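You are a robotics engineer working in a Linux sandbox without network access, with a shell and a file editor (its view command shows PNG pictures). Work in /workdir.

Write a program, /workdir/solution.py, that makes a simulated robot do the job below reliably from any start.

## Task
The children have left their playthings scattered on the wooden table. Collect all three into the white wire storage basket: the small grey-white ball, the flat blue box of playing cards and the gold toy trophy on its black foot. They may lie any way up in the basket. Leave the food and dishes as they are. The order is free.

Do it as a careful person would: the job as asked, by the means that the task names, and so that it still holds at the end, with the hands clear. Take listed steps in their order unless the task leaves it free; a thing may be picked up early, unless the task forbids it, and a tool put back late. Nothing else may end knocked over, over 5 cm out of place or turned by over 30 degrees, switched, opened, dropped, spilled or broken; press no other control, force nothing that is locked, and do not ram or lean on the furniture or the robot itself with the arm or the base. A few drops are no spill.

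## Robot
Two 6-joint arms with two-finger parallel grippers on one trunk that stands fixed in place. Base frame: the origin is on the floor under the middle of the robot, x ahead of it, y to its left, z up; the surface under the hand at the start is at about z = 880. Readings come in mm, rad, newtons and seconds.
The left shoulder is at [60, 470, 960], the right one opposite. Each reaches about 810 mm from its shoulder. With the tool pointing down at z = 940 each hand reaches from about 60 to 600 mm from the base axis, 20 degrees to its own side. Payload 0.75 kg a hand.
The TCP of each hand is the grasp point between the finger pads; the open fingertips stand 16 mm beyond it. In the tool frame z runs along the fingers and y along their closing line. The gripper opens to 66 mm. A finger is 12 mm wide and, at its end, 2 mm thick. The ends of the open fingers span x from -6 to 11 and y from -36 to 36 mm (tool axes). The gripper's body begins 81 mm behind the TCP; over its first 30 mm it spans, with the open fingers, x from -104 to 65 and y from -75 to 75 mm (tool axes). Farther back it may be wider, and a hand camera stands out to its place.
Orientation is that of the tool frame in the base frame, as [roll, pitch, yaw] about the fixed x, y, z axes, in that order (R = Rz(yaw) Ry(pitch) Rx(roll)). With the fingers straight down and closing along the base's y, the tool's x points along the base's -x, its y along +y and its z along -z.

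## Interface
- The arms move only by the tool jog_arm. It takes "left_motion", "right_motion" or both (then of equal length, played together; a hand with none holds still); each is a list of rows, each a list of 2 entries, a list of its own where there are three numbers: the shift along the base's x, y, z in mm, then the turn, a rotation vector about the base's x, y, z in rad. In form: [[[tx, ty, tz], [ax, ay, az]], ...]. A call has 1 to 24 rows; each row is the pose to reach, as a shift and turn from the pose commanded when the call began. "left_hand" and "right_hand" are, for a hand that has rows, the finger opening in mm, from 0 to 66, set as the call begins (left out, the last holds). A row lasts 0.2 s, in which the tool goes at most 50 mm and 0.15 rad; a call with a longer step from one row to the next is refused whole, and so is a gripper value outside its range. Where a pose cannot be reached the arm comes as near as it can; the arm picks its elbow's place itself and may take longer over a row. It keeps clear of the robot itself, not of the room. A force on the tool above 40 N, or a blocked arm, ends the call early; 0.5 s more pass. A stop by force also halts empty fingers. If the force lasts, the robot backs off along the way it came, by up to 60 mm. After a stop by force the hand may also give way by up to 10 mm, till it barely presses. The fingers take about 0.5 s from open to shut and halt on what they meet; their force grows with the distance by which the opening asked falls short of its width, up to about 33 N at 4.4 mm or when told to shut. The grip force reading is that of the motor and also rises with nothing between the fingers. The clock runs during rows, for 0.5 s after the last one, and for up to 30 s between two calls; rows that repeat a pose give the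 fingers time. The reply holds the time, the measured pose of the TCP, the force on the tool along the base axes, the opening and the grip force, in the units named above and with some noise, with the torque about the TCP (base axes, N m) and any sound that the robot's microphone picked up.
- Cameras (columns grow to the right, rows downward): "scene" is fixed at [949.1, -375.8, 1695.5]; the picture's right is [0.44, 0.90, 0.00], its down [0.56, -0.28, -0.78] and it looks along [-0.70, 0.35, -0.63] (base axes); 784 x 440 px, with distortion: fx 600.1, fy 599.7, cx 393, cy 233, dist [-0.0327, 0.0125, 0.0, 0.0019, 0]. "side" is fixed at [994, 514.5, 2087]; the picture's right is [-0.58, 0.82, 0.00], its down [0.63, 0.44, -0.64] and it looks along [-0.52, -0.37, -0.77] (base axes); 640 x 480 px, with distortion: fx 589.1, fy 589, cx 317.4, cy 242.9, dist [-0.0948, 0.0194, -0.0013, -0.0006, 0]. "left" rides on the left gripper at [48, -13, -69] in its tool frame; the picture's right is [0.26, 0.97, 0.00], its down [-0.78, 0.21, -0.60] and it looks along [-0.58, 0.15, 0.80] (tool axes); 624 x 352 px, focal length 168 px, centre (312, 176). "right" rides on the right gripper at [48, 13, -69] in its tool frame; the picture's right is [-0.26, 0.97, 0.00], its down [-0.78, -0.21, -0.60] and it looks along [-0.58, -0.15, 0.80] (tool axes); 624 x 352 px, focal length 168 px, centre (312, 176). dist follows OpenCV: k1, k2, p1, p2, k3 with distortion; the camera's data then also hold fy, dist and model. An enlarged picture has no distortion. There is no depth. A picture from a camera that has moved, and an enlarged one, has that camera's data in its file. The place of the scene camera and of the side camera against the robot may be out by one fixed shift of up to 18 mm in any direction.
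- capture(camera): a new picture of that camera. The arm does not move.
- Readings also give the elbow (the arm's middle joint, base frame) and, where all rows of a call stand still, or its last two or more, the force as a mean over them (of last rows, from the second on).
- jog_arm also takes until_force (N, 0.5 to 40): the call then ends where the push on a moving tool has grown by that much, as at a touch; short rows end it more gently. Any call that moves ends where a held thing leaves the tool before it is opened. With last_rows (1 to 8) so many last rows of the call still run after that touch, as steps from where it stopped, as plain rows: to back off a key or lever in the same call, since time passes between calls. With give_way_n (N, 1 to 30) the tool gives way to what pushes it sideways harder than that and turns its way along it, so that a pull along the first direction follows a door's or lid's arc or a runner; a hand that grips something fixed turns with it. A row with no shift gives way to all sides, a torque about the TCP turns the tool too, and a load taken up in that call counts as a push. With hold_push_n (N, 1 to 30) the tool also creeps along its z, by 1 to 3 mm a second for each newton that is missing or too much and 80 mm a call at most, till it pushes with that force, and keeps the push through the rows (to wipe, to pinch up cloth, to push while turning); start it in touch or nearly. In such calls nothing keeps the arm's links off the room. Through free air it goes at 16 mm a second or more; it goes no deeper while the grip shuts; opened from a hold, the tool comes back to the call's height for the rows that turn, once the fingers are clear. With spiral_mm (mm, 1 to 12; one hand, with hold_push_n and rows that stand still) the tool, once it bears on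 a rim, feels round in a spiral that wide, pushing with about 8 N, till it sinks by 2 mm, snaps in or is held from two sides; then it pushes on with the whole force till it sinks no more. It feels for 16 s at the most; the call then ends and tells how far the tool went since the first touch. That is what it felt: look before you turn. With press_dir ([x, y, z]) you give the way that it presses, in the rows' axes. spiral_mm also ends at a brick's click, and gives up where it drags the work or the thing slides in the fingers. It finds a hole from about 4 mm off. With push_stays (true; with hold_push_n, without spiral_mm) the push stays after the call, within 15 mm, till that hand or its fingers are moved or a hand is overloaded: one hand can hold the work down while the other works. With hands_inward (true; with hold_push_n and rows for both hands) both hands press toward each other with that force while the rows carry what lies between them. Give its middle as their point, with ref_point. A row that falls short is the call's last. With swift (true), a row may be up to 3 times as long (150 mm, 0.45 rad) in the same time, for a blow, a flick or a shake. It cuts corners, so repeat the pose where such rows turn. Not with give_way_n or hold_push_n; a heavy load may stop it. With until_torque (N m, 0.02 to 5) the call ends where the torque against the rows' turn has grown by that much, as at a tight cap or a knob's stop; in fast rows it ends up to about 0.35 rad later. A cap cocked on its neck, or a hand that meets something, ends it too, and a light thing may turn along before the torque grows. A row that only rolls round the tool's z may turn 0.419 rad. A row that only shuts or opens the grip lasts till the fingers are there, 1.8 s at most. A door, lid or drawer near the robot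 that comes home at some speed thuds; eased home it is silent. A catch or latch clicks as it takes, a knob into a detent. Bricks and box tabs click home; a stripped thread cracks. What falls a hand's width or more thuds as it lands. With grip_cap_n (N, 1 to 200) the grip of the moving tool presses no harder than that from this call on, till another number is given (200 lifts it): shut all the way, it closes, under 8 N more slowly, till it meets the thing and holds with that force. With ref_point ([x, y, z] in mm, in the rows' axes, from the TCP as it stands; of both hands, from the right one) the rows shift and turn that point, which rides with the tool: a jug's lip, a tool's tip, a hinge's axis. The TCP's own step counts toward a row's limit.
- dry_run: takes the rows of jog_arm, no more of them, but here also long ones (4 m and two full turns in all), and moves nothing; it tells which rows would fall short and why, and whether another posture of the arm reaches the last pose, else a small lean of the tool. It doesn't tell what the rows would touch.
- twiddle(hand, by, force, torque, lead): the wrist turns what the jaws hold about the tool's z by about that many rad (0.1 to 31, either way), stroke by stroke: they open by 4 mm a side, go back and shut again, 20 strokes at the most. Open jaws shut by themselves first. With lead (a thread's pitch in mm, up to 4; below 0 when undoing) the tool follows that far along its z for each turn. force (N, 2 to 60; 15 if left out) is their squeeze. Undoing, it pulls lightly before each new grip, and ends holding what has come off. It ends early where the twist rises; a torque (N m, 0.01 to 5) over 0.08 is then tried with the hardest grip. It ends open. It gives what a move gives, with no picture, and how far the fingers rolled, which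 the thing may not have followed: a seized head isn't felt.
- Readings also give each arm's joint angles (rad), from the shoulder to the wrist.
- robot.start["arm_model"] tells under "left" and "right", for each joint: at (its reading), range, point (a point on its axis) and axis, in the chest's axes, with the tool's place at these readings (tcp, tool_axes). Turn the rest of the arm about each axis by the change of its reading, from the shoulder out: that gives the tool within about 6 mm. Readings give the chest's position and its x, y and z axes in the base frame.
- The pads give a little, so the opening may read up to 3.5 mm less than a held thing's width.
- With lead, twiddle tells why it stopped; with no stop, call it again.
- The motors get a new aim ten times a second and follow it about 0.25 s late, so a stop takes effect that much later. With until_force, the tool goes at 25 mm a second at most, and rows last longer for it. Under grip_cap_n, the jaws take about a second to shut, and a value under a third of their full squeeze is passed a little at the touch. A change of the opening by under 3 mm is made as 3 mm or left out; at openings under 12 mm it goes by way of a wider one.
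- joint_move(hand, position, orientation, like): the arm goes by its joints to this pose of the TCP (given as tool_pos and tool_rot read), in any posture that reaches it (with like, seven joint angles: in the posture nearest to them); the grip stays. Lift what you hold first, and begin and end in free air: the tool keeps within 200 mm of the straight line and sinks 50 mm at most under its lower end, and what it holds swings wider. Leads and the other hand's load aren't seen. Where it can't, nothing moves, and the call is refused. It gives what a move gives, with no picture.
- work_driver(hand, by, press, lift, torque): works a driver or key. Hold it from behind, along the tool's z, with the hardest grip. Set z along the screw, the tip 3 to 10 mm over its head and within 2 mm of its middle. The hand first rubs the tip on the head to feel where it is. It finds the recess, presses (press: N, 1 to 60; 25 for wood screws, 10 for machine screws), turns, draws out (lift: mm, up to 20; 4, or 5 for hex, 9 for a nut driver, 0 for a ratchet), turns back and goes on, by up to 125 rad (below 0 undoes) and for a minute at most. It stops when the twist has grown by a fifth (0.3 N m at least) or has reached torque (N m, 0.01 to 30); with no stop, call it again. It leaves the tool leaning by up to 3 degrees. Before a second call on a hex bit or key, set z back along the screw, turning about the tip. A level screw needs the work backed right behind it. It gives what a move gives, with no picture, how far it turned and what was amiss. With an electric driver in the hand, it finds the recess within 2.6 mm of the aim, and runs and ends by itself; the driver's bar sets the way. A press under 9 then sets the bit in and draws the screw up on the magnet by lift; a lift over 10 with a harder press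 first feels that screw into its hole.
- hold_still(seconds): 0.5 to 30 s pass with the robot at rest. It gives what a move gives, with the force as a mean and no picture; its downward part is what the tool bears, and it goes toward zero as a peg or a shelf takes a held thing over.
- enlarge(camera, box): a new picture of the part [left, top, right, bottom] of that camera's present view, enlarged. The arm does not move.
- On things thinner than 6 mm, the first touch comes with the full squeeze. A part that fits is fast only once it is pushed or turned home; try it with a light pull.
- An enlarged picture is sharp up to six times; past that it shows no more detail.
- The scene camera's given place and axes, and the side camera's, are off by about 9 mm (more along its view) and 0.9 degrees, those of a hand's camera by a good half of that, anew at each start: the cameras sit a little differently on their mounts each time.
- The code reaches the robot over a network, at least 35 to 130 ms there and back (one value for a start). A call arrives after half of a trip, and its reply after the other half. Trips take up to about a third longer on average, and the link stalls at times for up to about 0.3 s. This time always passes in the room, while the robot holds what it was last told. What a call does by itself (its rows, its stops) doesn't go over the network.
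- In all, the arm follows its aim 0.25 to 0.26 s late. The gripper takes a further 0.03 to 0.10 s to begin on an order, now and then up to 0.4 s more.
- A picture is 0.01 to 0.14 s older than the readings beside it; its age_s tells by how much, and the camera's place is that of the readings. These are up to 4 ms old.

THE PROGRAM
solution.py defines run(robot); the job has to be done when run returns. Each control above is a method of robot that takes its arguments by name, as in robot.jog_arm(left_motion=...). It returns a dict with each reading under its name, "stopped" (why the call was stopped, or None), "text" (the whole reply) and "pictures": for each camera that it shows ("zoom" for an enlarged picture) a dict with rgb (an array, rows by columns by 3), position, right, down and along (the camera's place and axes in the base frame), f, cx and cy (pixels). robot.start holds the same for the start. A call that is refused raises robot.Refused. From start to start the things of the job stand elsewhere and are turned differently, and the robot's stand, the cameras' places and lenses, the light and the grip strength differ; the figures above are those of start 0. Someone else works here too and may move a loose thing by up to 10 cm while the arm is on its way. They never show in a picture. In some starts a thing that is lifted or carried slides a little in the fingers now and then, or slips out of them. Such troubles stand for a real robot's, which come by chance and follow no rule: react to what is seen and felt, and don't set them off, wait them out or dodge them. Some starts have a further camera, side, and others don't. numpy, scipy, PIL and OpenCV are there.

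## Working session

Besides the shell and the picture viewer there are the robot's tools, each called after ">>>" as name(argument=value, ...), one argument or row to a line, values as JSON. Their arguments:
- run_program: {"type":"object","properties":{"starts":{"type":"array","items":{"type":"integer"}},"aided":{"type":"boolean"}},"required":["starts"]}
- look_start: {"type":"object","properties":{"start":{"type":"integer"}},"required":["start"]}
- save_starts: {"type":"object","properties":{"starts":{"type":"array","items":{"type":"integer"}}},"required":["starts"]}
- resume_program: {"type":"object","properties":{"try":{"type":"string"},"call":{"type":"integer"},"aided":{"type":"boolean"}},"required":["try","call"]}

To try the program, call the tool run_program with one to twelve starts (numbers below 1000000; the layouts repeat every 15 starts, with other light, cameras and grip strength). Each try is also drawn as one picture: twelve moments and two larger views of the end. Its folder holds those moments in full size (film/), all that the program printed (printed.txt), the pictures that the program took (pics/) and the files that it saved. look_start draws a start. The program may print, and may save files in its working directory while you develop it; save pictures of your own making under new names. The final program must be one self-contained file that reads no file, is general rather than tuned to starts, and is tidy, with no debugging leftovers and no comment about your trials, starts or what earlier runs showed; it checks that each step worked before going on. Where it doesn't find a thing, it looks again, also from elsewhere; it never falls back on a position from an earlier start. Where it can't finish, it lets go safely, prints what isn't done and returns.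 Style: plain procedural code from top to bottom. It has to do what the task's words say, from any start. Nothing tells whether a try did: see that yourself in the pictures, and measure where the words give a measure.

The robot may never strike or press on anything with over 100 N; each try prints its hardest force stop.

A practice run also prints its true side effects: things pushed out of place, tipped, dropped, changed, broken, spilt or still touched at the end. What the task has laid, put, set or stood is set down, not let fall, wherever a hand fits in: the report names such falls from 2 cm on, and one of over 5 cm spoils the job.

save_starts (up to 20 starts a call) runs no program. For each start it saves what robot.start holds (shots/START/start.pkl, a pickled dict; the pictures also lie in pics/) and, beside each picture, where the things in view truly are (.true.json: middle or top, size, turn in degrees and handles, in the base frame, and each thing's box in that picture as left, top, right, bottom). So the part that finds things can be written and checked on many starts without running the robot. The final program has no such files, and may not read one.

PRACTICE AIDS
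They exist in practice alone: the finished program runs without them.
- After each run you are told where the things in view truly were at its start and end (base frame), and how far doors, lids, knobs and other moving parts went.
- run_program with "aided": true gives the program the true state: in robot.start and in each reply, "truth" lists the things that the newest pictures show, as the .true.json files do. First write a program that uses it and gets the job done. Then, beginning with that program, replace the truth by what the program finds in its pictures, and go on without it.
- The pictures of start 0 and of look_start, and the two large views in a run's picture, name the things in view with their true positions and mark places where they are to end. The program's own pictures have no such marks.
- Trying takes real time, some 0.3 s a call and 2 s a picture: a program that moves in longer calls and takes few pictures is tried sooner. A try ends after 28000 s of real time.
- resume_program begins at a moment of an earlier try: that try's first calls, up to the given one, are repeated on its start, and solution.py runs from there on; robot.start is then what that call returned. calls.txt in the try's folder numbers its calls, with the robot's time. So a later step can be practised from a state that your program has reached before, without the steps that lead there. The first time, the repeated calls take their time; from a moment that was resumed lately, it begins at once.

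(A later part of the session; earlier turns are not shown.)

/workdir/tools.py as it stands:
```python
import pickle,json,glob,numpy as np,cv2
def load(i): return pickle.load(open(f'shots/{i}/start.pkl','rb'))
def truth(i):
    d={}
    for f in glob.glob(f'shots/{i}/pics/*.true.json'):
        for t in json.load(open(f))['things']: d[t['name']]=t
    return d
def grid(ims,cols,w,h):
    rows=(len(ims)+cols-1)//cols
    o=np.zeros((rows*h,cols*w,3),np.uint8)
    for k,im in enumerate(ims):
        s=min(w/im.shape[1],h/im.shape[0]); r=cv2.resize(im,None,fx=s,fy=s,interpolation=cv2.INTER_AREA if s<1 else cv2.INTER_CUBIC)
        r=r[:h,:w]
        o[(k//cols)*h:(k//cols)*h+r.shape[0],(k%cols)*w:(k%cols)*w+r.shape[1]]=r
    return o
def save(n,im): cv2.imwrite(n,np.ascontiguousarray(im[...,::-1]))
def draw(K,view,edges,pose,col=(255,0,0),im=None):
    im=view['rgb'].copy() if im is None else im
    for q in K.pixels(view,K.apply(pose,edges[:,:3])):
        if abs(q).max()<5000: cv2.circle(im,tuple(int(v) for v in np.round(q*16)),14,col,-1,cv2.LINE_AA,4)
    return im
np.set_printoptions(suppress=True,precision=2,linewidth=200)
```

```bash
cd /workdir && ls && cat build.sh && wc -l p*.py wrap.py dev.py tools.py && cat p1.py
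```

```text
__pycache__
bfit.py
build.sh
core.py
crops.py
dev.py
err.py
fing.py
fing2.py
fm.py
hb.py
lib.py
p1.py
p2.py
p3.py
p4.py
p5.py
pics
runs
shots
solution.py
start0
tmp
tools.py
tro.py
vis.py
wrap.py
cd /workdir && cat p1.py p2.py p3.py p4.py p5.py > core.py
  322 p1.py
  104 p2.py
  179 p3.py
  200 p4.py
  166 p5.py
   62 wrap.py
   35 dev.py
   22 tools.py
 1090 total
"""Collect the ball, the card box and the trophy into the wire basket.

Lengths are in mm and angles in rad. A pose is a 4 x 4 matrix in the base frame.
"""
import cv2
import numpy as np
from numpy.linalg import inv, norm
from scipy.optimize import least_squares
from scipy.spatial.transform import Rotation

TABLE = 880.0
DEGREE = np.pi / 180
SIDE = {"left": 1, "right": -1}

# The arms, and the joint ranges that plans keep to.
UPPER_ARM, FOREARM, HAND_LENGTH = 305.9, 300.0, 199.8
JOINT_LOW = np.array([-1.5, -0.9, 0.5, -1.7, 0.3, -2.9])
JOINT_HIGH = np.array([1.5, 1.33, 2.6, 1.7, 2.1, 2.9])

# The open gripper as boxes in the tool frame, each by its lowest and its highest corner.
GRIPPER = np.array([[[-9, -38, 0], [9, 38, 16]], [[-20, -52, -30], [17, 52, 0]], [[-33, -70, -81], [26, 70, -30]],
                    [[-35, -75, -111], [35, 75, -81]], [[-104, -27, -135], [-35, 27, -81]],
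                    [[30, -30, -111], [65, 30, -55]], [[-40, -40, -240], [40, 40, -111]]], float)

# The things. Each has its origin at its middle and z up when it stands as usual.
BALL_RADIUS = 32.3
BOX_HALF = np.array([45.0, 32.5, 10.0])
TROPHY_Z = np.array([-75.0, -49.0, -48.9, -7.0, 30.0, 75.0])
TROPHY_RADIUS = np.array([30.0, 30.0, 12.0, 8.0, 27.0, 29.5])
BASKET_HALF = np.array([180.0, 100.0])
BASKET_FLOOR = 6.5
BASKET_TOP = 170.0
DISH_HEIGHT = 120.0
LEAST_SCORE = {"box": 0.35, "trophy": 0.35, "ball": 0.6}
TOYS = ("box", "trophy", "ball")

# Top view of the table, on which things are searched for.
CELL, MARGIN = 4.0, 56
GRID = np.stack(np.meshgrid(np.arange(140, 760, CELL), np.arange(-760, 760, CELL), indexing="ij"), -1)
WITHIN_REACH = (GRID[..., 0] > 230) & (GRID[..., 0] < 620) & (np.abs(GRID[..., 1]) < 690)


# ---------------------------------------------------------------- geometry

def unit(v):
    return v / (norm(v, axis=-1, keepdims=True) + 1e-12)


def turn(x=0.0, y=0.0, z=0.0):
    """Rotation matrices for rotation vectors given by their parts."""
    v = np.stack(np.broadcast_arrays(x, y, z), -1).astype(float)
    return Rotation.from_rotvec(v.reshape(-1, 3)).as_matrix().reshape(v.shape + (3,))


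def frame(rotation=np.eye(3), position=(0, 0, 0)):
    pose = np.zeros(np.broadcast_shapes(np.shape(rotation)[:-2], np.shape(position)[:-1]) + (4, 4))
    pose[..., :3, :3], pose[..., :3, 3], pose[..., 3, 3] = rotation, position, 1
    return pose


def pose_of(vector):
    """Poses from rotation vectors followed by positions."""
    return frame(turn(*np.moveaxis(vector[..., :3], -1, 0)), vector[..., 3:])


def vector_of(pose):
    return np.r_[Rotation.from_matrix(pose[:3, :3]).as_rotvec(), pose[:3, 3]]


def apply(pose, points):
    return points @ np.swapaxes(pose[..., :3, :3], -1, -2) + pose[..., None, :3, 3]


def shifted(pose, shift):
    return frame(position=shift) @ pose


def ring(radius, z, count):
    a = np.arange(count) * 2 * np.pi / count
    return np.c_[radius * np.cos(a), radius * np.sin(a), np.full(count, z)]


def lattice(*axes):
    return np.stack(np.meshgrid(*axes, indexing="ij"), -1).reshape(-1, len(axes)).astype(float)


def line(start, end, spacing, radius=0.0):
    """Edge samples: rows of position, direction and, for a wire, its radius."""
    way = np.subtract(end, start)
    count = int(norm(way) / spacing) + 1
    return np.c_[np.linspace(start, end, count), np.tile(unit(way), (count, 1)), np.full(count, radius)]


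# ---------------------------------------------------------------- shapes

def basket_wires():
    """The basket's wires; its origin is on the table and its x runs lengthwise."""
    length, width = BASKET_HALF
    across, along = range(-140, 101, 60), range(-65, 71, 45)
    wires = [([x, -88, 1.8], [x, 88, 1.8], 1.9) for x in across]
    wires += [([-168, y, 6.4], [168, y, 6.4], 1.9) for y in along]
    for s in (-1, 1):
        for z in (6.3, 155):
            wires += [([-160, s * width, z], [160, s * width, z], 3), ([s * length, -80, z], [s * length, 80, z], 3)]
        wires += [([s * 192, -45, 167], [s * 192, 45, 167], 2.7)]
        wires += [([x, s * width, 20], [x, s * width, 147], 1.9) for x in across]
        wires += [([s * length, y, 20], [s * length, y, 147], 1.9) for y in along]
    return np.concatenate([line(a, b, 12, radius) for a, b, radius in wires])


def surface(name):
    """Points spread over a thing, for telling how near something comes to it."""
    if name == "ball":
        return np.concatenate([ring(BALL_RADIUS * np.cos(a), BALL_RADIUS * np.sin(a), 10) for a in np.linspace(-1.5, 1.5, 7)])
    if name == "box":
        return lattice(np.linspace(-1, 1, 5), np.linspace(-1, 1, 4), [-1, 1]) * BOX_HALF
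    if name == "trophy":
        return np.concatenate([ring(np.interp(z, TROPHY_Z, TROPHY_RADIUS), z, 12) for z in (-75, -49, -25, 0, 30, 52, 75)])
    length, width = BASKET_HALF + 3
    heights = np.linspace(8, 158, 7)
    return np.r_[lattice(np.linspace(-length, length, 19), [-width, width], heights),
                 lattice([-length, length], np.linspace(-80, 80, 9), heights),
                 lattice([-193, 193], np.linspace(-55, 55, 7), [BASKET_TOP])]


def finger_outline(width):
    """Edges of both fingertips as the hand's camera sees them, in the tool frame."""
    edges = []
    for s in (-1, 1):
        for ends in ([[-5.5, 0.1, 15], [-10.3, 1.37, 1]], [[4, 0, 16], [-4, 0, 16]], [[7.8, 7.9, 1], [5.3, 3.2, 13]]):
            start, end = ((np.array(ends) + [0, width / 2, 0]) * [1, s, 1])[::-s]
            edges.append(line(start, end, 1.0))
    return np.concatenate(edges)


def box_outline(eye, up):
    """The edges of the box's upper face and of a broad face in view, where blue meets something else."""
    faces = np.r_[np.eye(3), -np.eye(3)]
    in_view = [n for n in faces if n @ up > 0.7 or (n[2] and n @ unit(eye - n * BOX_HALF) > 0.15)]
    edges = []
    for face in in_view:
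        for side in faces[faces @ face == 0]:
            if side @ up > -0.7 and (face[2] or not any(side @ other > 0 for other in in_view)):
                middle, half = (face + side) * BOX_HALF, np.cross(side, face) * (BOX_HALF - 3)
                edges.append(line(middle - half, middle + half, 4))
    return np.concatenate(edges)


def trophy_outline(eye):
    rims = [(ring(TROPHY_RADIUS[i], TROPHY_Z[i], count)) for i, count in ((0, 24), (1, 24), (-1, 48))]
    points = np.concatenate(rims)
    ways = unit(np.cross([0, 0, 1], points))
    z = np.r_[-70:-50:5, -43:75:6.0]
    radius, above = (np.interp(z + dz, TROPHY_Z, TROPHY_RADIUS) for dz in (0, 1))
    cosine = (radius - (above - radius) * (z - eye[2])) / norm(eye[:2])
    z, radius, slope, cosine = (v[np.abs(cosine) < 0.95] for v in (z, radius, above - radius, cosine))
    for s in (-1, 1):
        a = np.arctan2(eye[1], eye[0]) + s * np.arccos(cosine)
        points = np.r_[points, np.c_[radius * np.cos(a), radius * np.sin(a), z]]
        ways = np.r_[ways, unit(np.c_[slope * np.cos(a), slope * np.sin(a), np.ones(len(z))])]
    rays = points[:, None] + unit(eye - points)[:, None] * np.arange(3, 170, 3)[:, None]
    hidden = norm(rays[..., :2], axis=-1) < np.interp(rays[..., 2], TROPHY_Z, TROPHY_RADIUS, 0, 0) - 0.3
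    return np.c_[points, ways, np.zeros(len(points))][~hidden.any(1)]


def outline(name, eye, up):
    """The edges that a thing shows, clockwise; the eye's place and the way up are given in the thing's frame."""
    if name == "basket":
        return basket_wires()
    if name == "trophy":
        return trophy_outline(eye)
    if name == "box":
        return box_outline(eye, up)
    sine = BALL_RADIUS / norm(eye)
    facing = Rotation.align_vectors(unit(eye), [0, 0, 1])[0].as_matrix()
    points = ring(BALL_RADIUS * np.sqrt(1 - sine ** 2), BALL_RADIUS * sine, 60) @ facing.T
    return np.c_[points, unit(np.cross(points, eye)), np.zeros(len(points))]


# ---------------------------------------------------------------- pictures

def pixels(view, points):
    local = apply(inv(view["pose"]), points)
    depth = np.maximum(local[..., 2], 1.0)
    x, y = local[..., 0] / depth, local[..., 1] / depth
    if "dist" in view:
        k1, k2, p1, p2, k3 = view["dist"]
        r = np.minimum(x * x + y * y, 1.5)
        gain = 1 + r * (k1 + r * (k2 + r * k3))
        x, y = x * gain + 2 * p1 * x * y + p2 * (r + 2 * x * x), y * gain + p1 * (r + 2 * y * y) + 2 * p2 * x * y
    return np.stack([x * view["f"] + view["cx"], y * view.get("fy", view["f"]) + view["cy"]], -1) - 0.5


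def sample(image, where):
    """The image's values at these pixels; zero outside it."""
    table = np.clip(where, -9, 9999).astype(np.float32).reshape(len(where), -1, 2)
    values = cv2.remap(image.astype(np.float32), table, None, cv2.INTER_LINEAR)
    return values.reshape(where.shape[:-1] + image.shape[2:])


def blur(image, sigma):
    return cv2.GaussianBlur(image.astype(np.float32), (0, 0), sigma)


def given_pose(picture):
    u, _, v = np.linalg.svd(np.c_[picture["right"], picture["down"], picture["along"]])
    return frame(u @ v, picture["position"])


def make_view(picture, pose, tool=None, width=0.0):
    """A picture with its camera's pose and the part of it that the fingers leave clear."""
    view = dict(picture, pose=pose, clear=np.ones(picture["rgb"].shape[:2], np.uint8))
    if tool is not None:
        finger = np.array([[-6.5, -1, 17], [6.5, -1, 17], [6.5, 4, 17], [-13, 0, 0], [10, 10, 0], [-29, 3, -48],
                           [23, 5, -48], [23, 27, -40], [-29, 30, -48], [-40, 3, -85], [0, 3, -85], [0, 45, -70]])
        for s in (-1, 1):
            corners = pixels(view, apply(tool, (finger + [0, width / 2, 0]) * [1, s, 1]))
            cv2.fillConvexPoly(view["clear"], cv2.convexHull(np.clip(corners, -9999, 9999).astype(np.int32)), 0)
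    return view


def edge_feature(view, name):
    """An image in which the thing's edges stand out, scaled so that a faint edge is a step of 1."""
    rgb = blur(view["rgb"], 0.6 if name == "basket" else 1.0)
    red, blue = rgb[..., :1], rgb[..., 2:]
    if name == "basket":
        return (np.log(blue + 25) - np.log(red + 25) / 2) / 0.03
    if name == "fingers":
        return -np.sqrt(rgb.max(2, keepdims=True) + 20) / 0.4
    if name == "box":
        return np.maximum(blue - red, -10) / 8
    if name == "ball":
        return np.log((blue + 15) / (red + 15)) / 0.05
    return np.log(rgb + 25) / 0.07


def edge_map(feature, name):
    """Between 0 and 1: how clearly each pixel lies on a wire, or on an edge."""
    if name == "basket":
        level = feature[..., 0]
        return np.clip((level - cv2.morphologyEx(level, cv2.MORPH_OPEN, np.ones((7, 7))) - 1.3) / 5.5, 0, 1)
    slope = norm(np.concatenate(np.gradient(feature, axis=(0, 1)), -1), axis=-1)
    return np.clip(slope - 0.3, 0, 1)


def contrast(feature, name, where, normal, radius):
    """How well each place fits an edge with this outward normal, or a wire of this radius in pixels."""
    reach = (radius + 1.3) * normal
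    inner, outer = sample(feature, where - reach), sample(feature, where + reach)
    if name == "basket":
        middle = sum(sample(feature, where + k * reach) for k in (-0.3, 0, 0.3)) / 3
        return (middle - np.maximum(inner, outer))[..., 0]
    return norm(inner - outer, axis=-1) if name == "trophy" else (inner - outer)[..., 0]


def align(view, name, edges_at, pose, pivot, spread):
    """Fit a shape's edges to a picture: a random search first, then least squares from its best guesses.

    spread tells how far the pose may be off: turns about the pivot, then shifts.
    Returns the pose, the share of the edges in view that were met, and the share of the edges that are in view.
    """
    feature, eye = edge_feature(view, name), view["pose"][:3, 3]
    random = np.random.default_rng(0)

    def moved(change):
        return shifted(pose_of(change), pivot) @ shifted(pose, -pivot)

    def edges_of(change):
        return edges_at(apply(inv(moved(change)), eye[None])[0])

    strength = edge_map(feature, name) * view["clear"]
    points = edges_of(np.zeros(6))[:, :3]
    points = points[::len(points) // 150 + 1]
    changes, guesses = random.normal(size=(5000, 6)) * spread, [np.zeros(6)]
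    scatter = np.median(pixels(view, apply(moved(changes[:200]), points)).std(0))
    for narrowing in (3, 6, 12):
        sigma = max(1.5, scatter / narrowing / 1.5)
        score = sample(blur(strength, sigma) - blur(strength, 4 * sigma), pixels(view, apply(moved(changes), points)))
        best = changes[np.argsort(-score.sum(1))[:50]]
        changes = np.r_[best, np.repeat(best, 30, 0) + random.normal(size=(1500, 6)) * spread / narrowing]
        guesses.extend(best[:3])

    scale = view["f"] / np.median(norm(apply(pose, points) - eye, axis=1))
    tolerance = max(1.0, scale * (0.2 if name == "fingers" else 0.8))
    nudges = np.diag([1e-4] * 3 + [1e-2] * 3)

    def improve(change, span):
        edges, placed = edges_of(change), moved(change)
        where = pixels(view, apply(placed, edges[:, :3]))
        way = unit(pixels(view, apply(placed, edges[:, :3] + edges[:, 3:6])) - where)
        normal = np.c_[way[:, 1], -way[:, 0]]
        local = apply(inv(view["pose"]) @ placed, edges[:, :3])
        radius = edges[:, 6] * view["f"] * norm(local, axis=1) / np.maximum(local[:, 2], 20) ** 2
        offsets = np.linspace(-span, span, 41)
        trial = where[:, None] + offsets[:, None] * normal[:, None]
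        clear = np.minimum(*(sample(view["clear"], trial + k * normal[:, None]) for k in (-3, 3))) > 0.99
        fit = contrast(feature, name, trial, normal[:, None], radius[:, None, None]) * clear
        miss = offsets[(fit * (1 - 0.5 * (offsets / span) ** 2)).argmax(1)]
        seen = clear[:, 15:26].all(1) & (local[:, 2] > 20)
        found = seen & (fit.max(1) > 1)
        slopes = ((pixels(view, apply(moved(change + nudges), edges[:, :3])) - where) * normal).sum(-1).T / nudges.diagonal()
        step = np.zeros(6)
        for _ in range(5):
            weight = found / (1 + (3 * (miss - slopes @ step) / span) ** 2) / (2 * tolerance) ** 2
            step = np.linalg.solve(slopes.T @ (slopes * weight[:, None]) + np.diag(spread ** -2.0),
                                   slopes.T @ (weight * miss) - change / spread ** 2)
        return change + step, (found & (np.abs(miss) < tolerance)).sum(), seen

    results = []
    for index, change in enumerate(guesses):
        for span in (14, 9, 5, 3, 2, 2) if index % 2 == 0 and name in TOYS else (5, 4, 3, 3, 2, 2):
            change, met, seen = improve(change, span * tolerance)
        results.append((met - ((change / spread) ** 2).sum() / 2, moved(change), met / max(seen.sum(), 1), seen.mean()))
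    return max(results, key=lambda result: result[0])[1:]


def spread_of(tilt, yaw, sideways, height):
    return np.array([tilt * DEGREE, tilt * DEGREE, yaw * DEGREE, sideways, sideways, height])


def fit_thing(view, name, pose, spread):
    return align(view, name, lambda eye: outline(name, eye, pose[2, :3]), pose, pose[:3, 3], spread)
```

```bash
cd /workdir && cat p2.py p3.py
```

```text
# ---------------------------------------------------------------- searching the table

def top_view(view, image, height):
    """The image as it falls on the level plane at this height over the table."""
    return sample(image, pixels(view, np.dstack([GRID, np.full(GRID.shape[:2], TABLE + height)])))


def colour_classes(view):
    """Masks of the pixels that have the table's colour, and each toy's, judged against the table."""
    red, green, blue = np.moveaxis(np.log(blur(view["rgb"], 0.8) + 4), -1, 0)
    cool = blue - red
    wooden = (cool < -0.35) & (cool > -1.3) & (green < red) & (green > red - 0.45) & (red > 4.3) & (view["clear"] > 0)
    table = (top_view(view, wooden, 0) > 0.99) & WITHIN_REACH
    if table.sum() < 200:
        return None
    cool, warm, light = (v - np.median(top_view(view, v, 0)[table]) for v in (cool, red - green, red))
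    classes = {
        "wood": (cool > -0.4) & (cool < 0.16) & (np.abs(warm) < 0.14) & (light > -1.0),
        "blue": (cool > 1.2) & (light > -3.2),
        "grey": (cool > 0.18) & (cool < 0.9) & (light > -0.9),
        "gold": np.clip(-2.5 * cool - 0.6, 0, 1) * (warm < 0.4) * (light > -1.9),
        "black": light < -1.3,
    }
    return {key: mask * view["clear"] for key, mask in classes.items()}


def patterns(name):
    """Each way in which a toy can rest: its pose over the origin, the turns worth trying, its colours, and points around it."""
    if name == "ball":
        return [(frame(position=[0, 0, 31]), [0], [("grey", np.r_[ring(10, 0, 6), ring(22, 0, 12)])], ring(58, 0, 24))]
    if name == "box":
        face = [("blue", lattice(np.linspace(-38, 38, 6), np.linspace(-25, 25, 5), [0]))]
        around = np.r_[lattice([-60, 60], np.linspace(-30, 30, 5), [0]), lattice(np.linspace(-45, 45, 7), [-48, 48], [0])]
        return [(frame(rotation, [0, 0, height]), range(0, 180, 12), face, around) for rotation, height in
                ((np.eye(3), BOX_HALF[2]), (turn(x=np.pi / 2), BOX_HALF[1]), (turn(y=np.pi / 2), BOX_HALF[0]))]
    cup = np.r_[ring(3, -25, 4), ring(5, 5, 4), ring(14, 35, 6), ring(16, 60, 6)]
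    upright = [("gold", cup), ("black", ring(20, -62, 12))]
    lying_cup = np.r_[lattice([0], [0], [-35, -25, -15, -5, 5]), lattice([0], [-16, 0, 16], [30, 48, 66])]
    lying = [("gold", lying_cup), ("black", lattice([0], [-20, -10, 0, 10, 20], [-68, -58]))]
    return [(frame(position=[0, 0, 75]), [0], upright, ring(56, -60, 24)),
            (frame(turn(y=np.pi / 2), [0, 0, 30]), range(0, 360, 15), lying, lattice([0], [-52, 52], range(-70, 71, 20)))]


def coverage(layer, points):
    """For each cell, the mean of layer(height) over these points, with the cell as their origin."""
    total = np.zeros(GRID.shape[:2], np.float32)
    for (i, j), height in zip(np.round(points[:, :2] / CELL).astype(int) + MARGIN, np.round(points[:, 2] / 5) * 5):
        total += layer(height)[i:i + total.shape[0], j:j + total.shape[1]]
    return total / len(points)


def layers(view, image):
    """A function that gives the image's top view, with a margin, for a height, and keeps what it has worked out."""
    kept = {}

    def layer(height):
        if height not in kept:
            kept[height] = np.pad(top_view(view, image, height), MARGIN)
        return kept[height]
    return layer


def best_cell(score, resting):
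    cell = np.unravel_index(score.argmax(), score.shape)
    return float(score[cell]), shifted(resting, [*GRID[cell], TABLE])


def search_toy(views, name, weight, doubted=()):
    """A score of up to 1 a picture, and the pose at which the pictures look most like the toy.

    Each cell counts by its weight, and less near a pose at which a close look has failed to show the toy.
    """
    colours = [{key: layers(view, mask) for key, mask in view["classes"].items()} for view in views if view["classes"]]
    results = []
    for resting, yaws, parts, around in patterns(name):
        trust = weight * np.prod([np.where(norm(GRID - pose[:2, 3], axis=-1) < 30, 0.6, 1) for pose in doubted
                                  if abs(pose[2, :3] @ resting[2, :3]) > 0.7], 0)
        for yaw in yaws:
            pose = frame(turn(z=yaw * DEGREE)) @ resting
            score = np.zeros(GRID.shape[:2])
            for colour in colours:
                inside = np.prod([0.1 + 0.9 * coverage(colour[key], apply(pose, points)) for key, points in parts], 0)
                outside = coverage(colour["wood"], apply(pose, around)) - coverage(colour[parts[0][0]], apply(pose, around))
                score += inside * np.clip(0.35 + 0.65 * outside, 0, 1)
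                score -= 0.6 * coverage(colour["wood"], apply(pose, parts[-1][1])) ** 2
            results.append(best_cell(score * trust, pose))
    return max(results, key=lambda result: result[0])


def search_basket(view):
    """The basket's pose as one wide picture shows it, and the share of its wires that were met."""
    wires = edge_map(edge_feature(view, "basket"), "basket") * view["clear"]
    layer = layers(view, blur(wires, 2) - blur(wires, 7))
    level = basket_wires()
    level = level[level[:, 5] == 0, :3][::2]
    guesses = []
    for yaw in np.arange(0, 360, 4) * DEGREE:
        pose = frame(turn(z=yaw))
        guesses.append(best_cell(coverage(layer, apply(pose, level)) * WITHIN_REACH, pose))
    pose = max(guesses, key=lambda guess: guess[0])[1]
    fits = [fit_thing(view, "basket", pose @ frame(turn(z=yaw)), spread_of(1, 2, 8, 8)) for yaw in (0, np.pi)]
    return max(fits, key=lambda fit: fit[1] * fit[2])


# ---------------------------------------------------------------- the arms

def shoulder(hand):
    return np.array([60.0, 470.0 * SIDE[hand], 960.0])


def joint_angles(hand, pose):
    """Waist, shoulder, elbow and three wrist angles for tool poses; a stretched arm where they are too far."""
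    x, y, z = np.moveaxis(pose[..., :3, 3] - HAND_LENGTH * pose[..., :3, 2] - shoulder(hand), -1, 0)
    waist = np.arctan2(y, x)
    bend = np.arccos(np.clip((x * x + y * y + z * z - UPPER_ARM ** 2 - FOREARM ** 2) / (2 * UPPER_ARM * FOREARM), -1, 1))
    lean = np.arctan2(np.hypot(x, y), z) - np.arctan2(FOREARM * np.sin(bend), UPPER_ARM + FOREARM * np.cos(bend))
    m = turn(y=-lean - bend) @ turn(z=-waist) @ pose[..., :3, :3]
    return np.stack([waist, lean, bend, np.arctan2(m[..., 1, 2], m[..., 0, 2]), np.arccos(np.clip(m[..., 2, 2], -1, 1)),
                     np.arctan2(m[..., 2, 1], -m[..., 2, 0])], -1)


def tool_pose(hand, angles):
    waist, lean, bend, twist, pitch, roll = np.moveaxis(angles, -1, 0)
    upper = turn(z=waist) @ turn(y=lean)
    fore = upper @ turn(y=bend)
    tool = fore @ turn(z=twist) @ turn(y=pitch) @ turn(z=roll)
    return frame(tool, shoulder(hand) + UPPER_ARM * upper[..., 2] + FOREARM * fore[..., 2] + HAND_LENGTH * tool[..., 2])


def reachable(hand, pose):
    angles = joint_angles(hand, pose)
    return ((angles > JOINT_LOW) & (angles < JOINT_HIGH)).all(-1)


def pointing(yaw, tilt):
    """The tool's axes with the fingers down, tilted away from the hand's camera and then turned."""
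    return turn(z=yaw) @ turn(y=-np.asarray(tilt)) @ np.diag([-1.0, 1.0, -1.0])


def read_pose(reply, hand):
    return frame(Rotation.from_euler("xyz", reply[hand + "_tool_rot"]).as_matrix(), reply[hand + "_tool_pos"])


def tool_now(state, hand):
    """Where the fingers truly are."""
    return read_pose(state["reply"], hand) @ state[hand]["misread"]


def way_between(hand, start, goal, step):
    """Poses along the straight line to the goal, turned as the joints would turn them."""
    angles = joint_angles(hand, np.array([start, goal]))
    count = int(max(norm(goal[:3, 3] - start[:3, 3]) / step, np.abs(angles[1] - angles[0]).max() * 250 / step)) + 1
    poses = tool_pose(hand, np.linspace(*angles, count + 1))
    poses[:, :3, 3] = np.linspace(start[:3, 3], goal[:3, 3], count + 1)
    poses[-1] = goal
    return poses[1:]


def joint_lag(arm, angles):
    """How far each soft joint rests from its command after it has risen (row 0) and fallen (row 1)."""
    reach = UPPER_ARM * np.sin(angles[1]) + FOREARM * np.sin(angles[1] + angles[2])
    sag = np.array([0, 0.0046 * (reach - 255), 0.45, 0, 0, 0])
    friction = 0.9 * np.array([0.12, 0.25 + 0.0019 * reach, 0.55, 0.2, 0.3, 0.15])
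    return np.array([sag - friction, sag + friction]) * DEGREE + arm["lag"]


def move(state, hand, goals, step=25.0, free=True, **options):
    """Take the fingers through these poses, with the joints' sag and friction made up for.

    A free move is one that touches nothing; it teaches the lag of the joints. Returns False if the move was stopped.
    """
    arm = state[hand]
    path = [read_pose(state["reply"], hand)]
    for goal in goals:
        path.extend(way_between(hand, path[-1], goal @ inv(arm["misread"]), step))
    wanted = joint_angles(hand, np.array(path))
    at, aim, run = wanted[0], joint_angles(hand, arm["command"]), np.zeros(6)
    commands = [arm["command"]]
    for angles in wanted[1:]:
        change = np.where(np.abs(angles - at) > 0.07 * DEGREE, angles - at, 0)
        lag = joint_lag(arm, angles)
        aim = np.select([change > 0, change < 0], [angles - lag[0], angles - lag[1]], aim)
        at, run = at + change, np.where(change * run < 0, 0, run) + change
        command = tool_pose(hand, aim)
        jump = vector_of(inv(commands[-1]) @ command)
        count = int(max(norm(jump[:3]) / 0.14, norm(jump[3:]) / 45)) + 1
        commands.extend(commands[-1] @ pose_of(np.linspace(0, jump, count + 1)[1:]))
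    commands.append(commands[-1])
    for first in range(1, len(commands), 21):
        base, part = arm["command"], np.array(commands[first:first + 21])
        turns = Rotation.from_matrix(part[:, :3, :3] @ base[:3, :3].T).as_rotvec()
        rows = np.stack([part[:, :3, 3] - base[:3, 3], turns], 1).tolist()
        state["reply"] = state["robot"].jog_arm(**{hand + "_motion": rows}, **options)
        reached = joint_angles(hand, read_pose(state["reply"], hand))
        if state["reply"]["stopped"]:
            arm["command"] = read_pose(state["reply"], hand)
            return False
        arm["command"] = part[-1]
    if free:
        rose = run > 0
        surprise = reached - aim - np.where(rose, *joint_lag(arm, reached))
        surprise = np.clip(surprise, -DEGREE, DEGREE) * (np.abs(reached - wanted[0]) > 0.15 * DEGREE)
        arm["lag"] += surprise * np.where([rose, ~rose], 0.8, 0.4)
    return True


def settle(state, hand, goal, within=1.5):
    """Trim the fingers' place till it is this near to the goal."""
    for _ in range(3):
        if norm(tool_now(state, hand)[:3, 3] - goal[:3, 3]) < within:
            break
        if not move(state, hand, [goal]):
            return False
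    return True


def set_fingers(state, hand, width):
    """Open or shut the fingers where they are, and tell how wide they then stand."""
    rows = [[[0, 0, 0], [0, 0, 0]]] * 4
    state["reply"] = state["robot"].jog_arm(**{hand + "_motion": rows, hand + "_hand": width})
    return state["reply"][hand + "_width"]


# ---------------------------------------------------------------- cameras

def view_of(state, camera, picture=None):
    """A picture of this camera (or none yet) with the camera's true pose."""
    picture = picture or state["robot"].start["pictures"][camera]
    if camera not in SIDE:
        return make_view(picture, state["fixed"][camera])
    tool = tool_now(state, camera)
    return make_view(picture, tool @ state[camera]["camera"], tool, state["reply"][camera + "_width"])


def look(state, camera):
    view = view_of(state, camera, state["robot"].capture(camera=camera)["pictures"][camera])
    view["classes"] = colour_classes(view)
    return view


def look_closely(state, camera, points):
    """An enlarged picture that takes in these points."""
    wide = view_of(state, camera)
    size = np.array(wide["rgb"].shape[1::-1], float)
    where = np.clip(pixels(wide, points), 0, size)
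    part = size * np.clip((np.ptp(where, axis=0) / size).max(), 0.2, 0.95)
    corner = np.clip((where.min(0) + where.max(0) - part) / 2, 0, size - part)
    box = np.r_[corner, corner + part].round().astype(int).tolist()
    return view_of(state, camera, state["robot"].enlarge(camera=camera, box=box)["pictures"]["zoom"])


def calibrate_camera(state, hand):
    """Find how the hand's camera truly sits, from where it shows the open fingertips."""
    tool, edges = tool_now(state, hand), finger_outline(state["reply"][hand + "_width"])
    view = look_closely(state, hand, apply(tool, lattice([-25, 22], [-48, 48], [8])))
    view["clear"][:] = 1
    fitted, share, _ = align(view, "fingers", lambda eye: edges, tool, view["pose"][:3, 3], spread_of(0.4, 0.4, 6, 6))
    if share < 0.6:
        return False
    state[hand]["camera"] = inv(fitted) @ view["pose"]
    return True


def calibrate_arms(state):
    """From all sightings of the basket, work out its pose and how far each tool is from where it is read."""
    def unpack(x):
        basket = shifted(frame(turn(z=x[0])) @ frame(state["rough basket"][:3, :3]), [x[1], x[2], TABLE])
        return basket, {"left": pose_of(x[3:9]), "right": pose_of(x[9:])}

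    prior = np.r_[0, state["rough basket"][:2, 3], np.zeros(12)]
    doubt = np.r_[1.5 * DEGREE, 20, 20, np.tile(spread_of(3, 3, 3, 3), 2)]

    def misfit(x):
        basket, misread = unpack(x)
        errors = [vector_of(inv(read @ misread[hand]) @ basket @ inv(seen)) / spread_of(0.5, 0.5, 2, 2)
                  for hand, read, seen in state["sightings"]]
        return np.concatenate(errors + [(x - prior) / doubt])

    state["basket"], misread = unpack(least_squares(misfit, prior, x_scale=doubt, loss="soft_l1").x)
    for hand in SIDE:
        state[hand]["misread"] = misread[hand]
```

```bash
cd /workdir && cat p4.py p5.py
```

```text
# ---------------------------------------------------------------- planning

def heading(pose):
    """The turn about the vertical, as told by the pose's y axis."""
    return np.arctan2(-pose[0, 1], pose[1, 1])


def is_lying(name, pose):
    return name == "trophy" and pose[2, 2] < 0.7


def in_basket(state, pose):
    return bool((np.abs((inv(state["basket"]) @ pose)[:2, 3]) < BASKET_HALF).all())


def obstacles(state, *leaving_out):
    """Points on the basket and on the toys."""
    things = dict(state["toys"], basket=state["basket"])
    return np.concatenate([apply(pose, surface(name)) for name, pose in things.items()
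                           if pose is not None and name not in leaving_out])


def dishes(state):
    """Points over the parts of the table that no camera has seen bare and that no known thing explains."""
    covered = ~state["bare"] & (np.cumsum(state["bare"], 0) > 10) & (GRID[..., 0] < 700)
    for name, pose in state["toys"].items():
        if pose is not None:
            covered &= norm(GRID - pose[:2, 3], axis=-1) > (100 if is_lying(name, pose) else 65)
    local = (GRID - state["basket"][:2, 3]) @ state["basket"][:2, :2]
    covered &= (np.abs(local) > BASKET_HALF + 20).any(-1)
    covered = cv2.morphologyEx(covered.astype(np.uint8), cv2.MORPH_OPEN, np.ones((6, 6)))
    places = GRID[::4, ::4][(covered - cv2.erode(covered, np.ones((11, 11))))[::4, ::4] > 0]
    return np.concatenate([np.c_[places, np.full(len(places), TABLE + z)] for z in np.linspace(20, DISH_HEIGHT, 4)])


def clearance(poses, points):
    """The least distance of the gripper at these poses from the points and, but for its fingers, from the table."""
    poses = np.reshape(poses, (-1, 4, 4))
    middle, half = GRIPPER.mean(1), np.ptp(GRIPPER, axis=1) / 2
    over_table = apply(poses, middle[2:])[..., 2] - np.abs(poses[:, 2, :3]) @ half[2:].T - TABLE
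    local = apply(inv(poses), points).reshape(-1, 3)
    gaps = np.abs(local[(np.abs(local - [-20, 0, -110]) < [125, 115, 170]).all(1), None] - middle) - half
    distances = norm(np.maximum(gaps, 0), axis=-1) + np.minimum(gaps.max(-1), 0)
    return min(distances.min(initial=40), over_table.min() + 5)


def spacing(points, others):
    near = others[norm(others - points.mean(0), axis=1) < 130]
    return norm(points[:, None] - near, axis=-1).min(initial=40)


def crowding(gap, least=4):
    """The cost of passing at this distance."""
    return max(20 - gap, 0) ** 2 / 8 if gap > least else np.inf


def strain(hand, poses):
    """The cost of the arm's posture, without bound where it cannot be taken."""
    angles = joint_angles(hand, poses)
    cost = 2 * angles[..., 3] ** 2 + 0.4 * angles[..., 5] ** 2 + 40 * np.maximum(0.7 - angles[..., 2], 0) ** 2
    return np.where(reachable(hand, poses), cost, np.inf)


def cheapest(costs, further_cost):
    """The least total cost and its index; the further cost is worked out only for those that could still win."""
    best = (np.inf, None)
    for index in np.argsort(costs)[:1500]:
        if costs[index] >= best[0]:
            break
        total = costs[index] + further_cost(index)
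        if total < best[0]:
            best = (total, index)
    return best


def backed_off(poses, distance):
    return poses @ frame(position=np.multiply.outer(distance, [0, 0, -1]))


def raised(poses, height):
    return shifted(poses, np.multiply.outer(height, [0, 0, 1]))


def free_spots(state, hand, name, thing, aside):
    """Places for a toy, in the basket or aside on the bare table, each with a cost."""
    if aside:
        free = cv2.erode(state["bare"].astype(np.uint8), np.ones((27, 27))) & WITHIN_REACH
        spots = GRID[::6, ::6][free[::6, ::6] > 0]
        spots = spots[norm(spots - state["toys"]["box"][:2, 3], axis=1) > 190]
        return np.c_[spots, np.full(len(spots), TABLE)], norm(spots - thing[:2, 3], axis=1) / 30
    toward_arm = np.sign((inv(state["basket"]) @ np.r_[shoulder(hand), 1])[0])
    spots = lattice(np.arange(-135, 136, 15), [-42.5, -20, 2.5, 25, 47.5], [BASKET_FLOOR])
    liked = {"box": 0, "trophy": 115, "ball": 90}[name]
    costs = ((spots[:, 0] - toward_arm * liked) / 20) ** 2 + np.abs(spots[:, 1]) / 10
    if name == "trophy" and not is_lying(name, thing):
        costs[np.isin(spots[:, 1], [-20, 25])] = np.inf  # Its foot needs two wires of the floor under it.
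    return apply(state["basket"], spots)[costs < 60], costs[costs < 60]


def plan_release(state, hand, name, tool, thing, aside=False):
    """How to set down a toy that rests like this in the tool: the cost, and the tool's poses over the place and at it."""
    spots, spot_costs = free_spots(state, hand, name, thing, aside)
    if not len(spots):
        return np.inf, None, None
    tilts = {"ball": [-30, -15, 0, 15, 30], "box": [-22, -12, 0, 12, 22], "trophy": [0]}[name]
    sways = [0, 10, 20] if name == "trophy" else [0]
    spot, yaw, tilt, slant, sway = lattice(range(len(spots)), np.arange(0, 360, 15), tilts, [0, 0.6, 1.2], sways).T
    spot, grip = spot.astype(int), inv(tool) @ thing

    def resting(tilt):
        things = frame(turn(z=heading(state["basket"]) + yaw * DEGREE) @ turn(y=-tilt * DEGREE)
                       @ turn(z=-heading(tool)) @ thing[:3, :3], spots[spot])
        return raised(things, -(things[:, 2, :3] @ surface(name).T).min(1)) @ inv(grip)

    lows = resting(tilt)
    lean = lows[:, :2, 2] / lows[:, 2, 2:3]
    rise = 60 if aside else BASKET_TOP + 18 - BASKET_FLOOR
    highs = resting(tilt + sway * np.sign(-tool[2, 0]))
    highs = shifted(highs, np.c_[lean * slant[:, None] * rise + 1.2 * unit(lean) * sway[:, None], np.full(len(lean), rise)])
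    costs = spot_costs[spot] + strain(hand, lows) + strain(hand, highs) + 2 * slant + sway / 3
    costs += np.abs(tilt) * (0.02 if name == "ball" else 0.7) + 20 * (lows[:, 2, 2] + 0.92) ** 2
    others, clutter, skin = obstacles(state, name), dishes(state), surface(name)

    def further_cost(i):
        cost = crowding(clearance(lows[i], others)) + crowding(spacing(apply(lows[i] @ grip, skin), others), 13)
        if np.isfinite(cost):
            way = way_between(hand, highs[i], lows[i], 35)
            gap = min(spacing(apply(pose @ grip, skin), others) for pose in way)
            cost = crowding(clearance(way, others)) + crowding(gap, 13) + aside * crowding(clearance(way, clutter), -np.inf)
        return cost

    cost, best = cheapest(costs, further_cost)
    return (cost, None, None) if best is None else (cost, highs[best], lows[best])


def grasp_choices(name, thing):
    """Tool poses at which the toy can be held, each with its tilt in degrees and a cost."""
    level = frame(position=thing[:3, 3])
    if name == "box":
        yaw, tilt, along = lattice([0, 180], np.arange(-30, 41, 10), [-12, 0, 12]).T
        tools = frame(pointing(yaw * DEGREE, tilt * DEGREE))
        tips = np.c_[along, 0 * along, 3 + 5.5 * np.abs(np.sin(tilt * DEGREE)) - BOX_HALF[2]]
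        tools[:, :3, 3] = tips - 16 * tools[:, :3, 2] + 7 * tools[:, :3, 2] * [1, 0, 0]
        return thing @ tools, tilt, np.abs(along) / 2 + ((tilt - 15) / 15) ** 2
    if is_lying(name, thing):
        yaw, tilt = lattice([0, 180], np.arange(-30, 41, 10)).T
        tools = frame(pointing(heading(thing) + yaw * DEGREE, tilt * DEGREE), -12 * thing[:3, 2])
        return level @ tools, tilt, ((tilt - 10) / 15) ** 2
    yaw, tilt = lattice(np.arange(0, 360, 15), np.arange(-30, 41, 10)).T
    tools = frame(pointing(yaw * DEGREE, tilt * DEGREE), [0, 0, 57 if name == "trophy" else 0])
    return level @ tools, tilt, (tilt / 20) ** 2


def way_in(name, grasp, side):
    """The tool's poses from just over the toy to the grasp.

    The box is hardly narrower than the open fingers. So the finger on this side goes down first and nudges the box
    along; that leaves just enough room for the other finger.
    """
    if name != "box":
        return np.array([raised(grasp, 58 if name == "ball" else 52), grasp])
    outward = side * grasp[:3, 1]
    tip = apply(grasp, np.array([[0, 33 * side, 16]]))[0]
    rolled = shifted(frame(turn(*(10 * DEGREE * np.cross([0, 0, 1], outward)))), tip) @ shifted(grasp, -tip)
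    return np.array([shifted(pose, out * outward + [0, 0, up]) for pose, out, up in
                     ((rolled, 4, 30), (rolled, 4, 10), (rolled, -4, 10), (grasp, -7, 9), (grasp, -8, 0))])


def plan_grasp(state, hand, name, aside=False):
    """The best grasp from which the toy can also be set down: its cost, its tool pose and the finger that leads."""
    thing = state["toys"][name]
    grasps, tilts, costs = grasp_choices(name, thing)
    costs = costs + strain(hand, grasps) + strain(hand, raised(grasps, BASKET_TOP + 18)) / 2
    costs = np.where(reachable(hand, backed_off(grasps, 110)), costs, np.inf)
    sides = [-1, 1] if name == "box" else [1]
    others, clutter = obstacles(state, name), dishes(state)
    release_costs = {}

    def further_cost(i):
        index, side = i // len(sides), sides[i % len(sides)]
        grasp = grasps[index]
        poses = np.r_[way_in(name, grasp, side), backed_off(grasp, [70, 110]), raised(grasp, [30, 90, 130])]
        cost = crowding(clearance(poses, others)) + crowding(clearance(poses, clutter), -np.inf) / 4
        if np.isfinite(cost) and tilts[index] not in release_costs:
            release_costs[tilts[index]] = plan_release(state, hand, name, grasp, thing, aside)[0]
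        return cost + release_costs.get(tilts[index], 0) / 2

    cost, best = cheapest(np.repeat(costs, len(sides)), further_cost)
    return (cost, None, None) if best is None else (cost, grasps[best // len(sides)], sides[best % len(sides)])


def plan_vantage(hand, target, heading_liked=None):
    """A pose over everything on the table from which the hand's camera has the target in clear view."""
    yaw, tilt, height = lattice(np.arange(-120, 121, 15), np.arange(0, 51, 10), [1120, 1150, 1180]).T
    poses = frame(pointing(yaw * DEGREE, tilt * DEGREE), target)
    poses = backed_off(poses, (height - target[2]) / np.cos(tilt * DEGREE))
    costs = 2 * strain(hand, poses) + (tilt / 15) ** 2 + (1180 - height) / 15
    return poses[costs.argmin()] if np.isfinite(costs.min()) else None


# ---------------------------------------------------------------- finding things

def levelled(basket):
    return frame(turn(z=heading(basket)), [*basket[:2, 3], TABLE])


def travel(state, hand, goal, load=None):
    """Go to the goal: straight where that is clear, else up over everything, across and down."""
    start = tool_now(state, hand)
    others = np.r_[obstacles(state, load), dishes(state)]
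    if load is None and clearance(way_between(hand, start, goal, 25), others) > 18:
        return move(state, hand, [goal])
    height = TABLE + BASKET_TOP + 45
    stops = [raised(pose, height - pose[2, 3]) for pose in (start, goal) if pose[2, 3] < height]
    return move(state, hand, stops + [goal])


def home(hand):
    """A pose clear of everything, from which the hand's camera overlooks its side of the table."""
    return frame(pointing(-0.15 * SIDE[hand], 0.3), [300, 390 * SIDE[hand], 1190])


def sight_basket(state, hand, spread):
    """The basket as the hand's camera shows it near its known place, or None."""
    view = look(state, hand)
    pose, share, seen = align(view, "basket", lambda eye: basket_wires(), state["basket"], tool_now(state, hand)[:3, 3], spread)
    return pose if share > 0.45 and share * seen > 0.15 else None


def find_basket(state, views):
    fits = [search_basket(view) for view in views]
    pose, share, seen = max(fits, key=lambda fit: fit[1] * fit[2])
    if share * seen > 0.4:
        state["basket"] = levelled(pose)
    return share * seen > 0.4


def calibrate(state):
    """Bring both hands and all cameras into agreement, with the basket as the common mark."""
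    if not find_basket(state, [look(state, camera) for camera in state["fixed"]]):
        return False
    state["rough basket"], state["sightings"] = state["basket"], []
    for hand in SIDE:
        if not calibrate_camera(state, hand):
            return False
        ends = apply(state["basket"], np.array([[-90.0, 0, 60], [90, 0, 60]]))
        near_end = ends[norm(ends - shoulder(hand), axis=1).argmin()]
        spread = spread_of(2.5, 2.5, 14, 5)
        for pose in (plan_vantage(hand, near_end), home(hand)):
            if pose is None or not travel(state, hand, pose):
                continue
            basket = sight_basket(state, hand, spread)
            if basket is not None:
                state["sightings"].append((hand, read_pose(state["reply"], hand), inv(tool_now(state, hand)) @ basket))
                calibrate_arms(state)
                spread = spread_of(1, 1, 4, 4)
        if not any(sighting[0] == hand for sighting in state["sightings"]):
            return False
    for camera in state["fixed"]:
        view = look(state, camera)
        basket, share, seen = fit_thing(view, "basket", state["basket"], spread_of(1, 1, 18, 10))
        if share * seen > 0.4:
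            state["fixed"][camera] = state["basket"] @ inv(basket) @ view["pose"]
    return True


def survey(state, names):
    """Look with every camera, and note where these toys are and where the table is bare."""
    views = [look(state, camera) for camera in [*state["fixed"], *SIDE]]
    for view in views:
        if view["classes"]:
            state["bare"] |= top_view(view, view["classes"]["wood"], 0) > 0.5
    for name in names:
        score, pose = search_toy(views, name, WITHIN_REACH)
        if score > LEAST_SCORE and in_basket(state, pose):
            pose = raised(pose, BASKET_FLOOR)
        state["toys"][name] = pose if score > LEAST_SCORE else None


def inspect(state, hand, name, doubt):
    """Measure a toy's pose with the hand's camera. Returns False if it is not within about doubt of its known place."""
    known = state["toys"][name]
    view = look_closely(state, hand, apply(known, surface(name) + unit(surface(name)) * (8 + 1.5 * doubt)))
    can_turn = name == "box" or is_lying(name, known)
    pose, share, seen = fit_thing(view, name, known, spread_of(0.7, doubt * 0.7 if can_turn else 0.01, doubt, 3))
    if share < 0.55 or seen < 0.3:
        return False
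    state["toys"][name] = pose
    return True


# ---------------------------------------------------------------- handling

def holds(state, hand, name):
    width = state["reply"][hand + "_width"]
    return {"ball": 52, "box": 56, "trophy": 8}[name] < width < 65.5


def pick(state, hand, name, aside):
    """Take the toy. Returns the tool's pose at the grasp, or None."""
    _, grasp, side = plan_grasp(state, hand, name, aside)
    if grasp is None:
        return None
    hold = inv(state["toys"][name]) @ grasp
    if not travel(state, hand, backed_off(grasp, 110)) or not inspect(state, hand, name, 9):
        return None
    for _ in range(3):
        hover = way_in(name, state["toys"][name] @ hold, side)[0]
        if not move(state, hand, [raised(hover, 15), hover], 15) or not inspect(state, hand, name, 4):
            return None
        way = way_in(name, state["toys"][name] @ hold, side)
        if norm(way[0, :3, 3] - tool_now(state, hand)[:3, 3]) < 6:
            break
    else:
        return None
    if not settle(state, hand, way[0]) or not move(state, hand, way[1:], 4, free=False):
        return None
    set_fingers(state, hand, 0)
    tool = tool_now(state, hand)
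    if not holds(state, hand, name):
        return None
    state["toys"][name] = tool @ inv(hold)
    return tool


def put(state, hand, name, tool, aside):
    """Carry the toy that was taken at this tool pose to its place, and set it down there."""
    thing = state["toys"][name]
    _, high, low = plan_release(state, hand, name, tool, thing, aside)
    if high is None:
        return False
    lifted = raised(tool, BASKET_TOP + 18)
    if not move(state, hand, [raised(tool, 25)], 6) or not holds(state, hand, name):
        return False
    if not move(state, hand, [lifted, high], 18) or not holds(state, hand, name):
        return False
    if not move(state, hand, [way_between(hand, high, low, 15)[-2]], 15) or not move(state, hand, [low], 4, free=False):
        return False
    set_fingers(state, hand, 66)
    state["toys"][name] = low @ inv(tool) @ thing
    return move(state, hand, [raised(low, 25)], 6) and move(state, hand, [high], 18)


def new_state(robot):
    state = {"robot": robot, "reply": robot.start, "toys": {}, "bare": np.zeros(GRID.shape[:2], bool)}
    state["fixed"] = {camera: given_pose(picture) for camera, picture in robot.start["pictures"].items() if camera not in SIDE}
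    for hand in SIDE:
        tool = read_pose(robot.start, hand)
        state[hand] = {"command": tool, "lag": np.zeros((2, 6)), "misread": np.eye(4),
                       "camera": inv(tool) @ given_pose(robot.start["pictures"][hand])}
    return state


def run(robot):
    state = new_state(robot)
    calibrate(state)
    survey(state, TOYS)
    for name in TOYS:
        hand = "left" if state["toys"][name][1, 3] > state["basket"][1, 3] else "right"
        tool = pick(state, hand, name, False)
        if tool is None or not put(state, hand, name, tool, False):
            set_fingers(state, hand, 66)
        travel(state, hand, home(hand))
        survey(state, TOYS)
```

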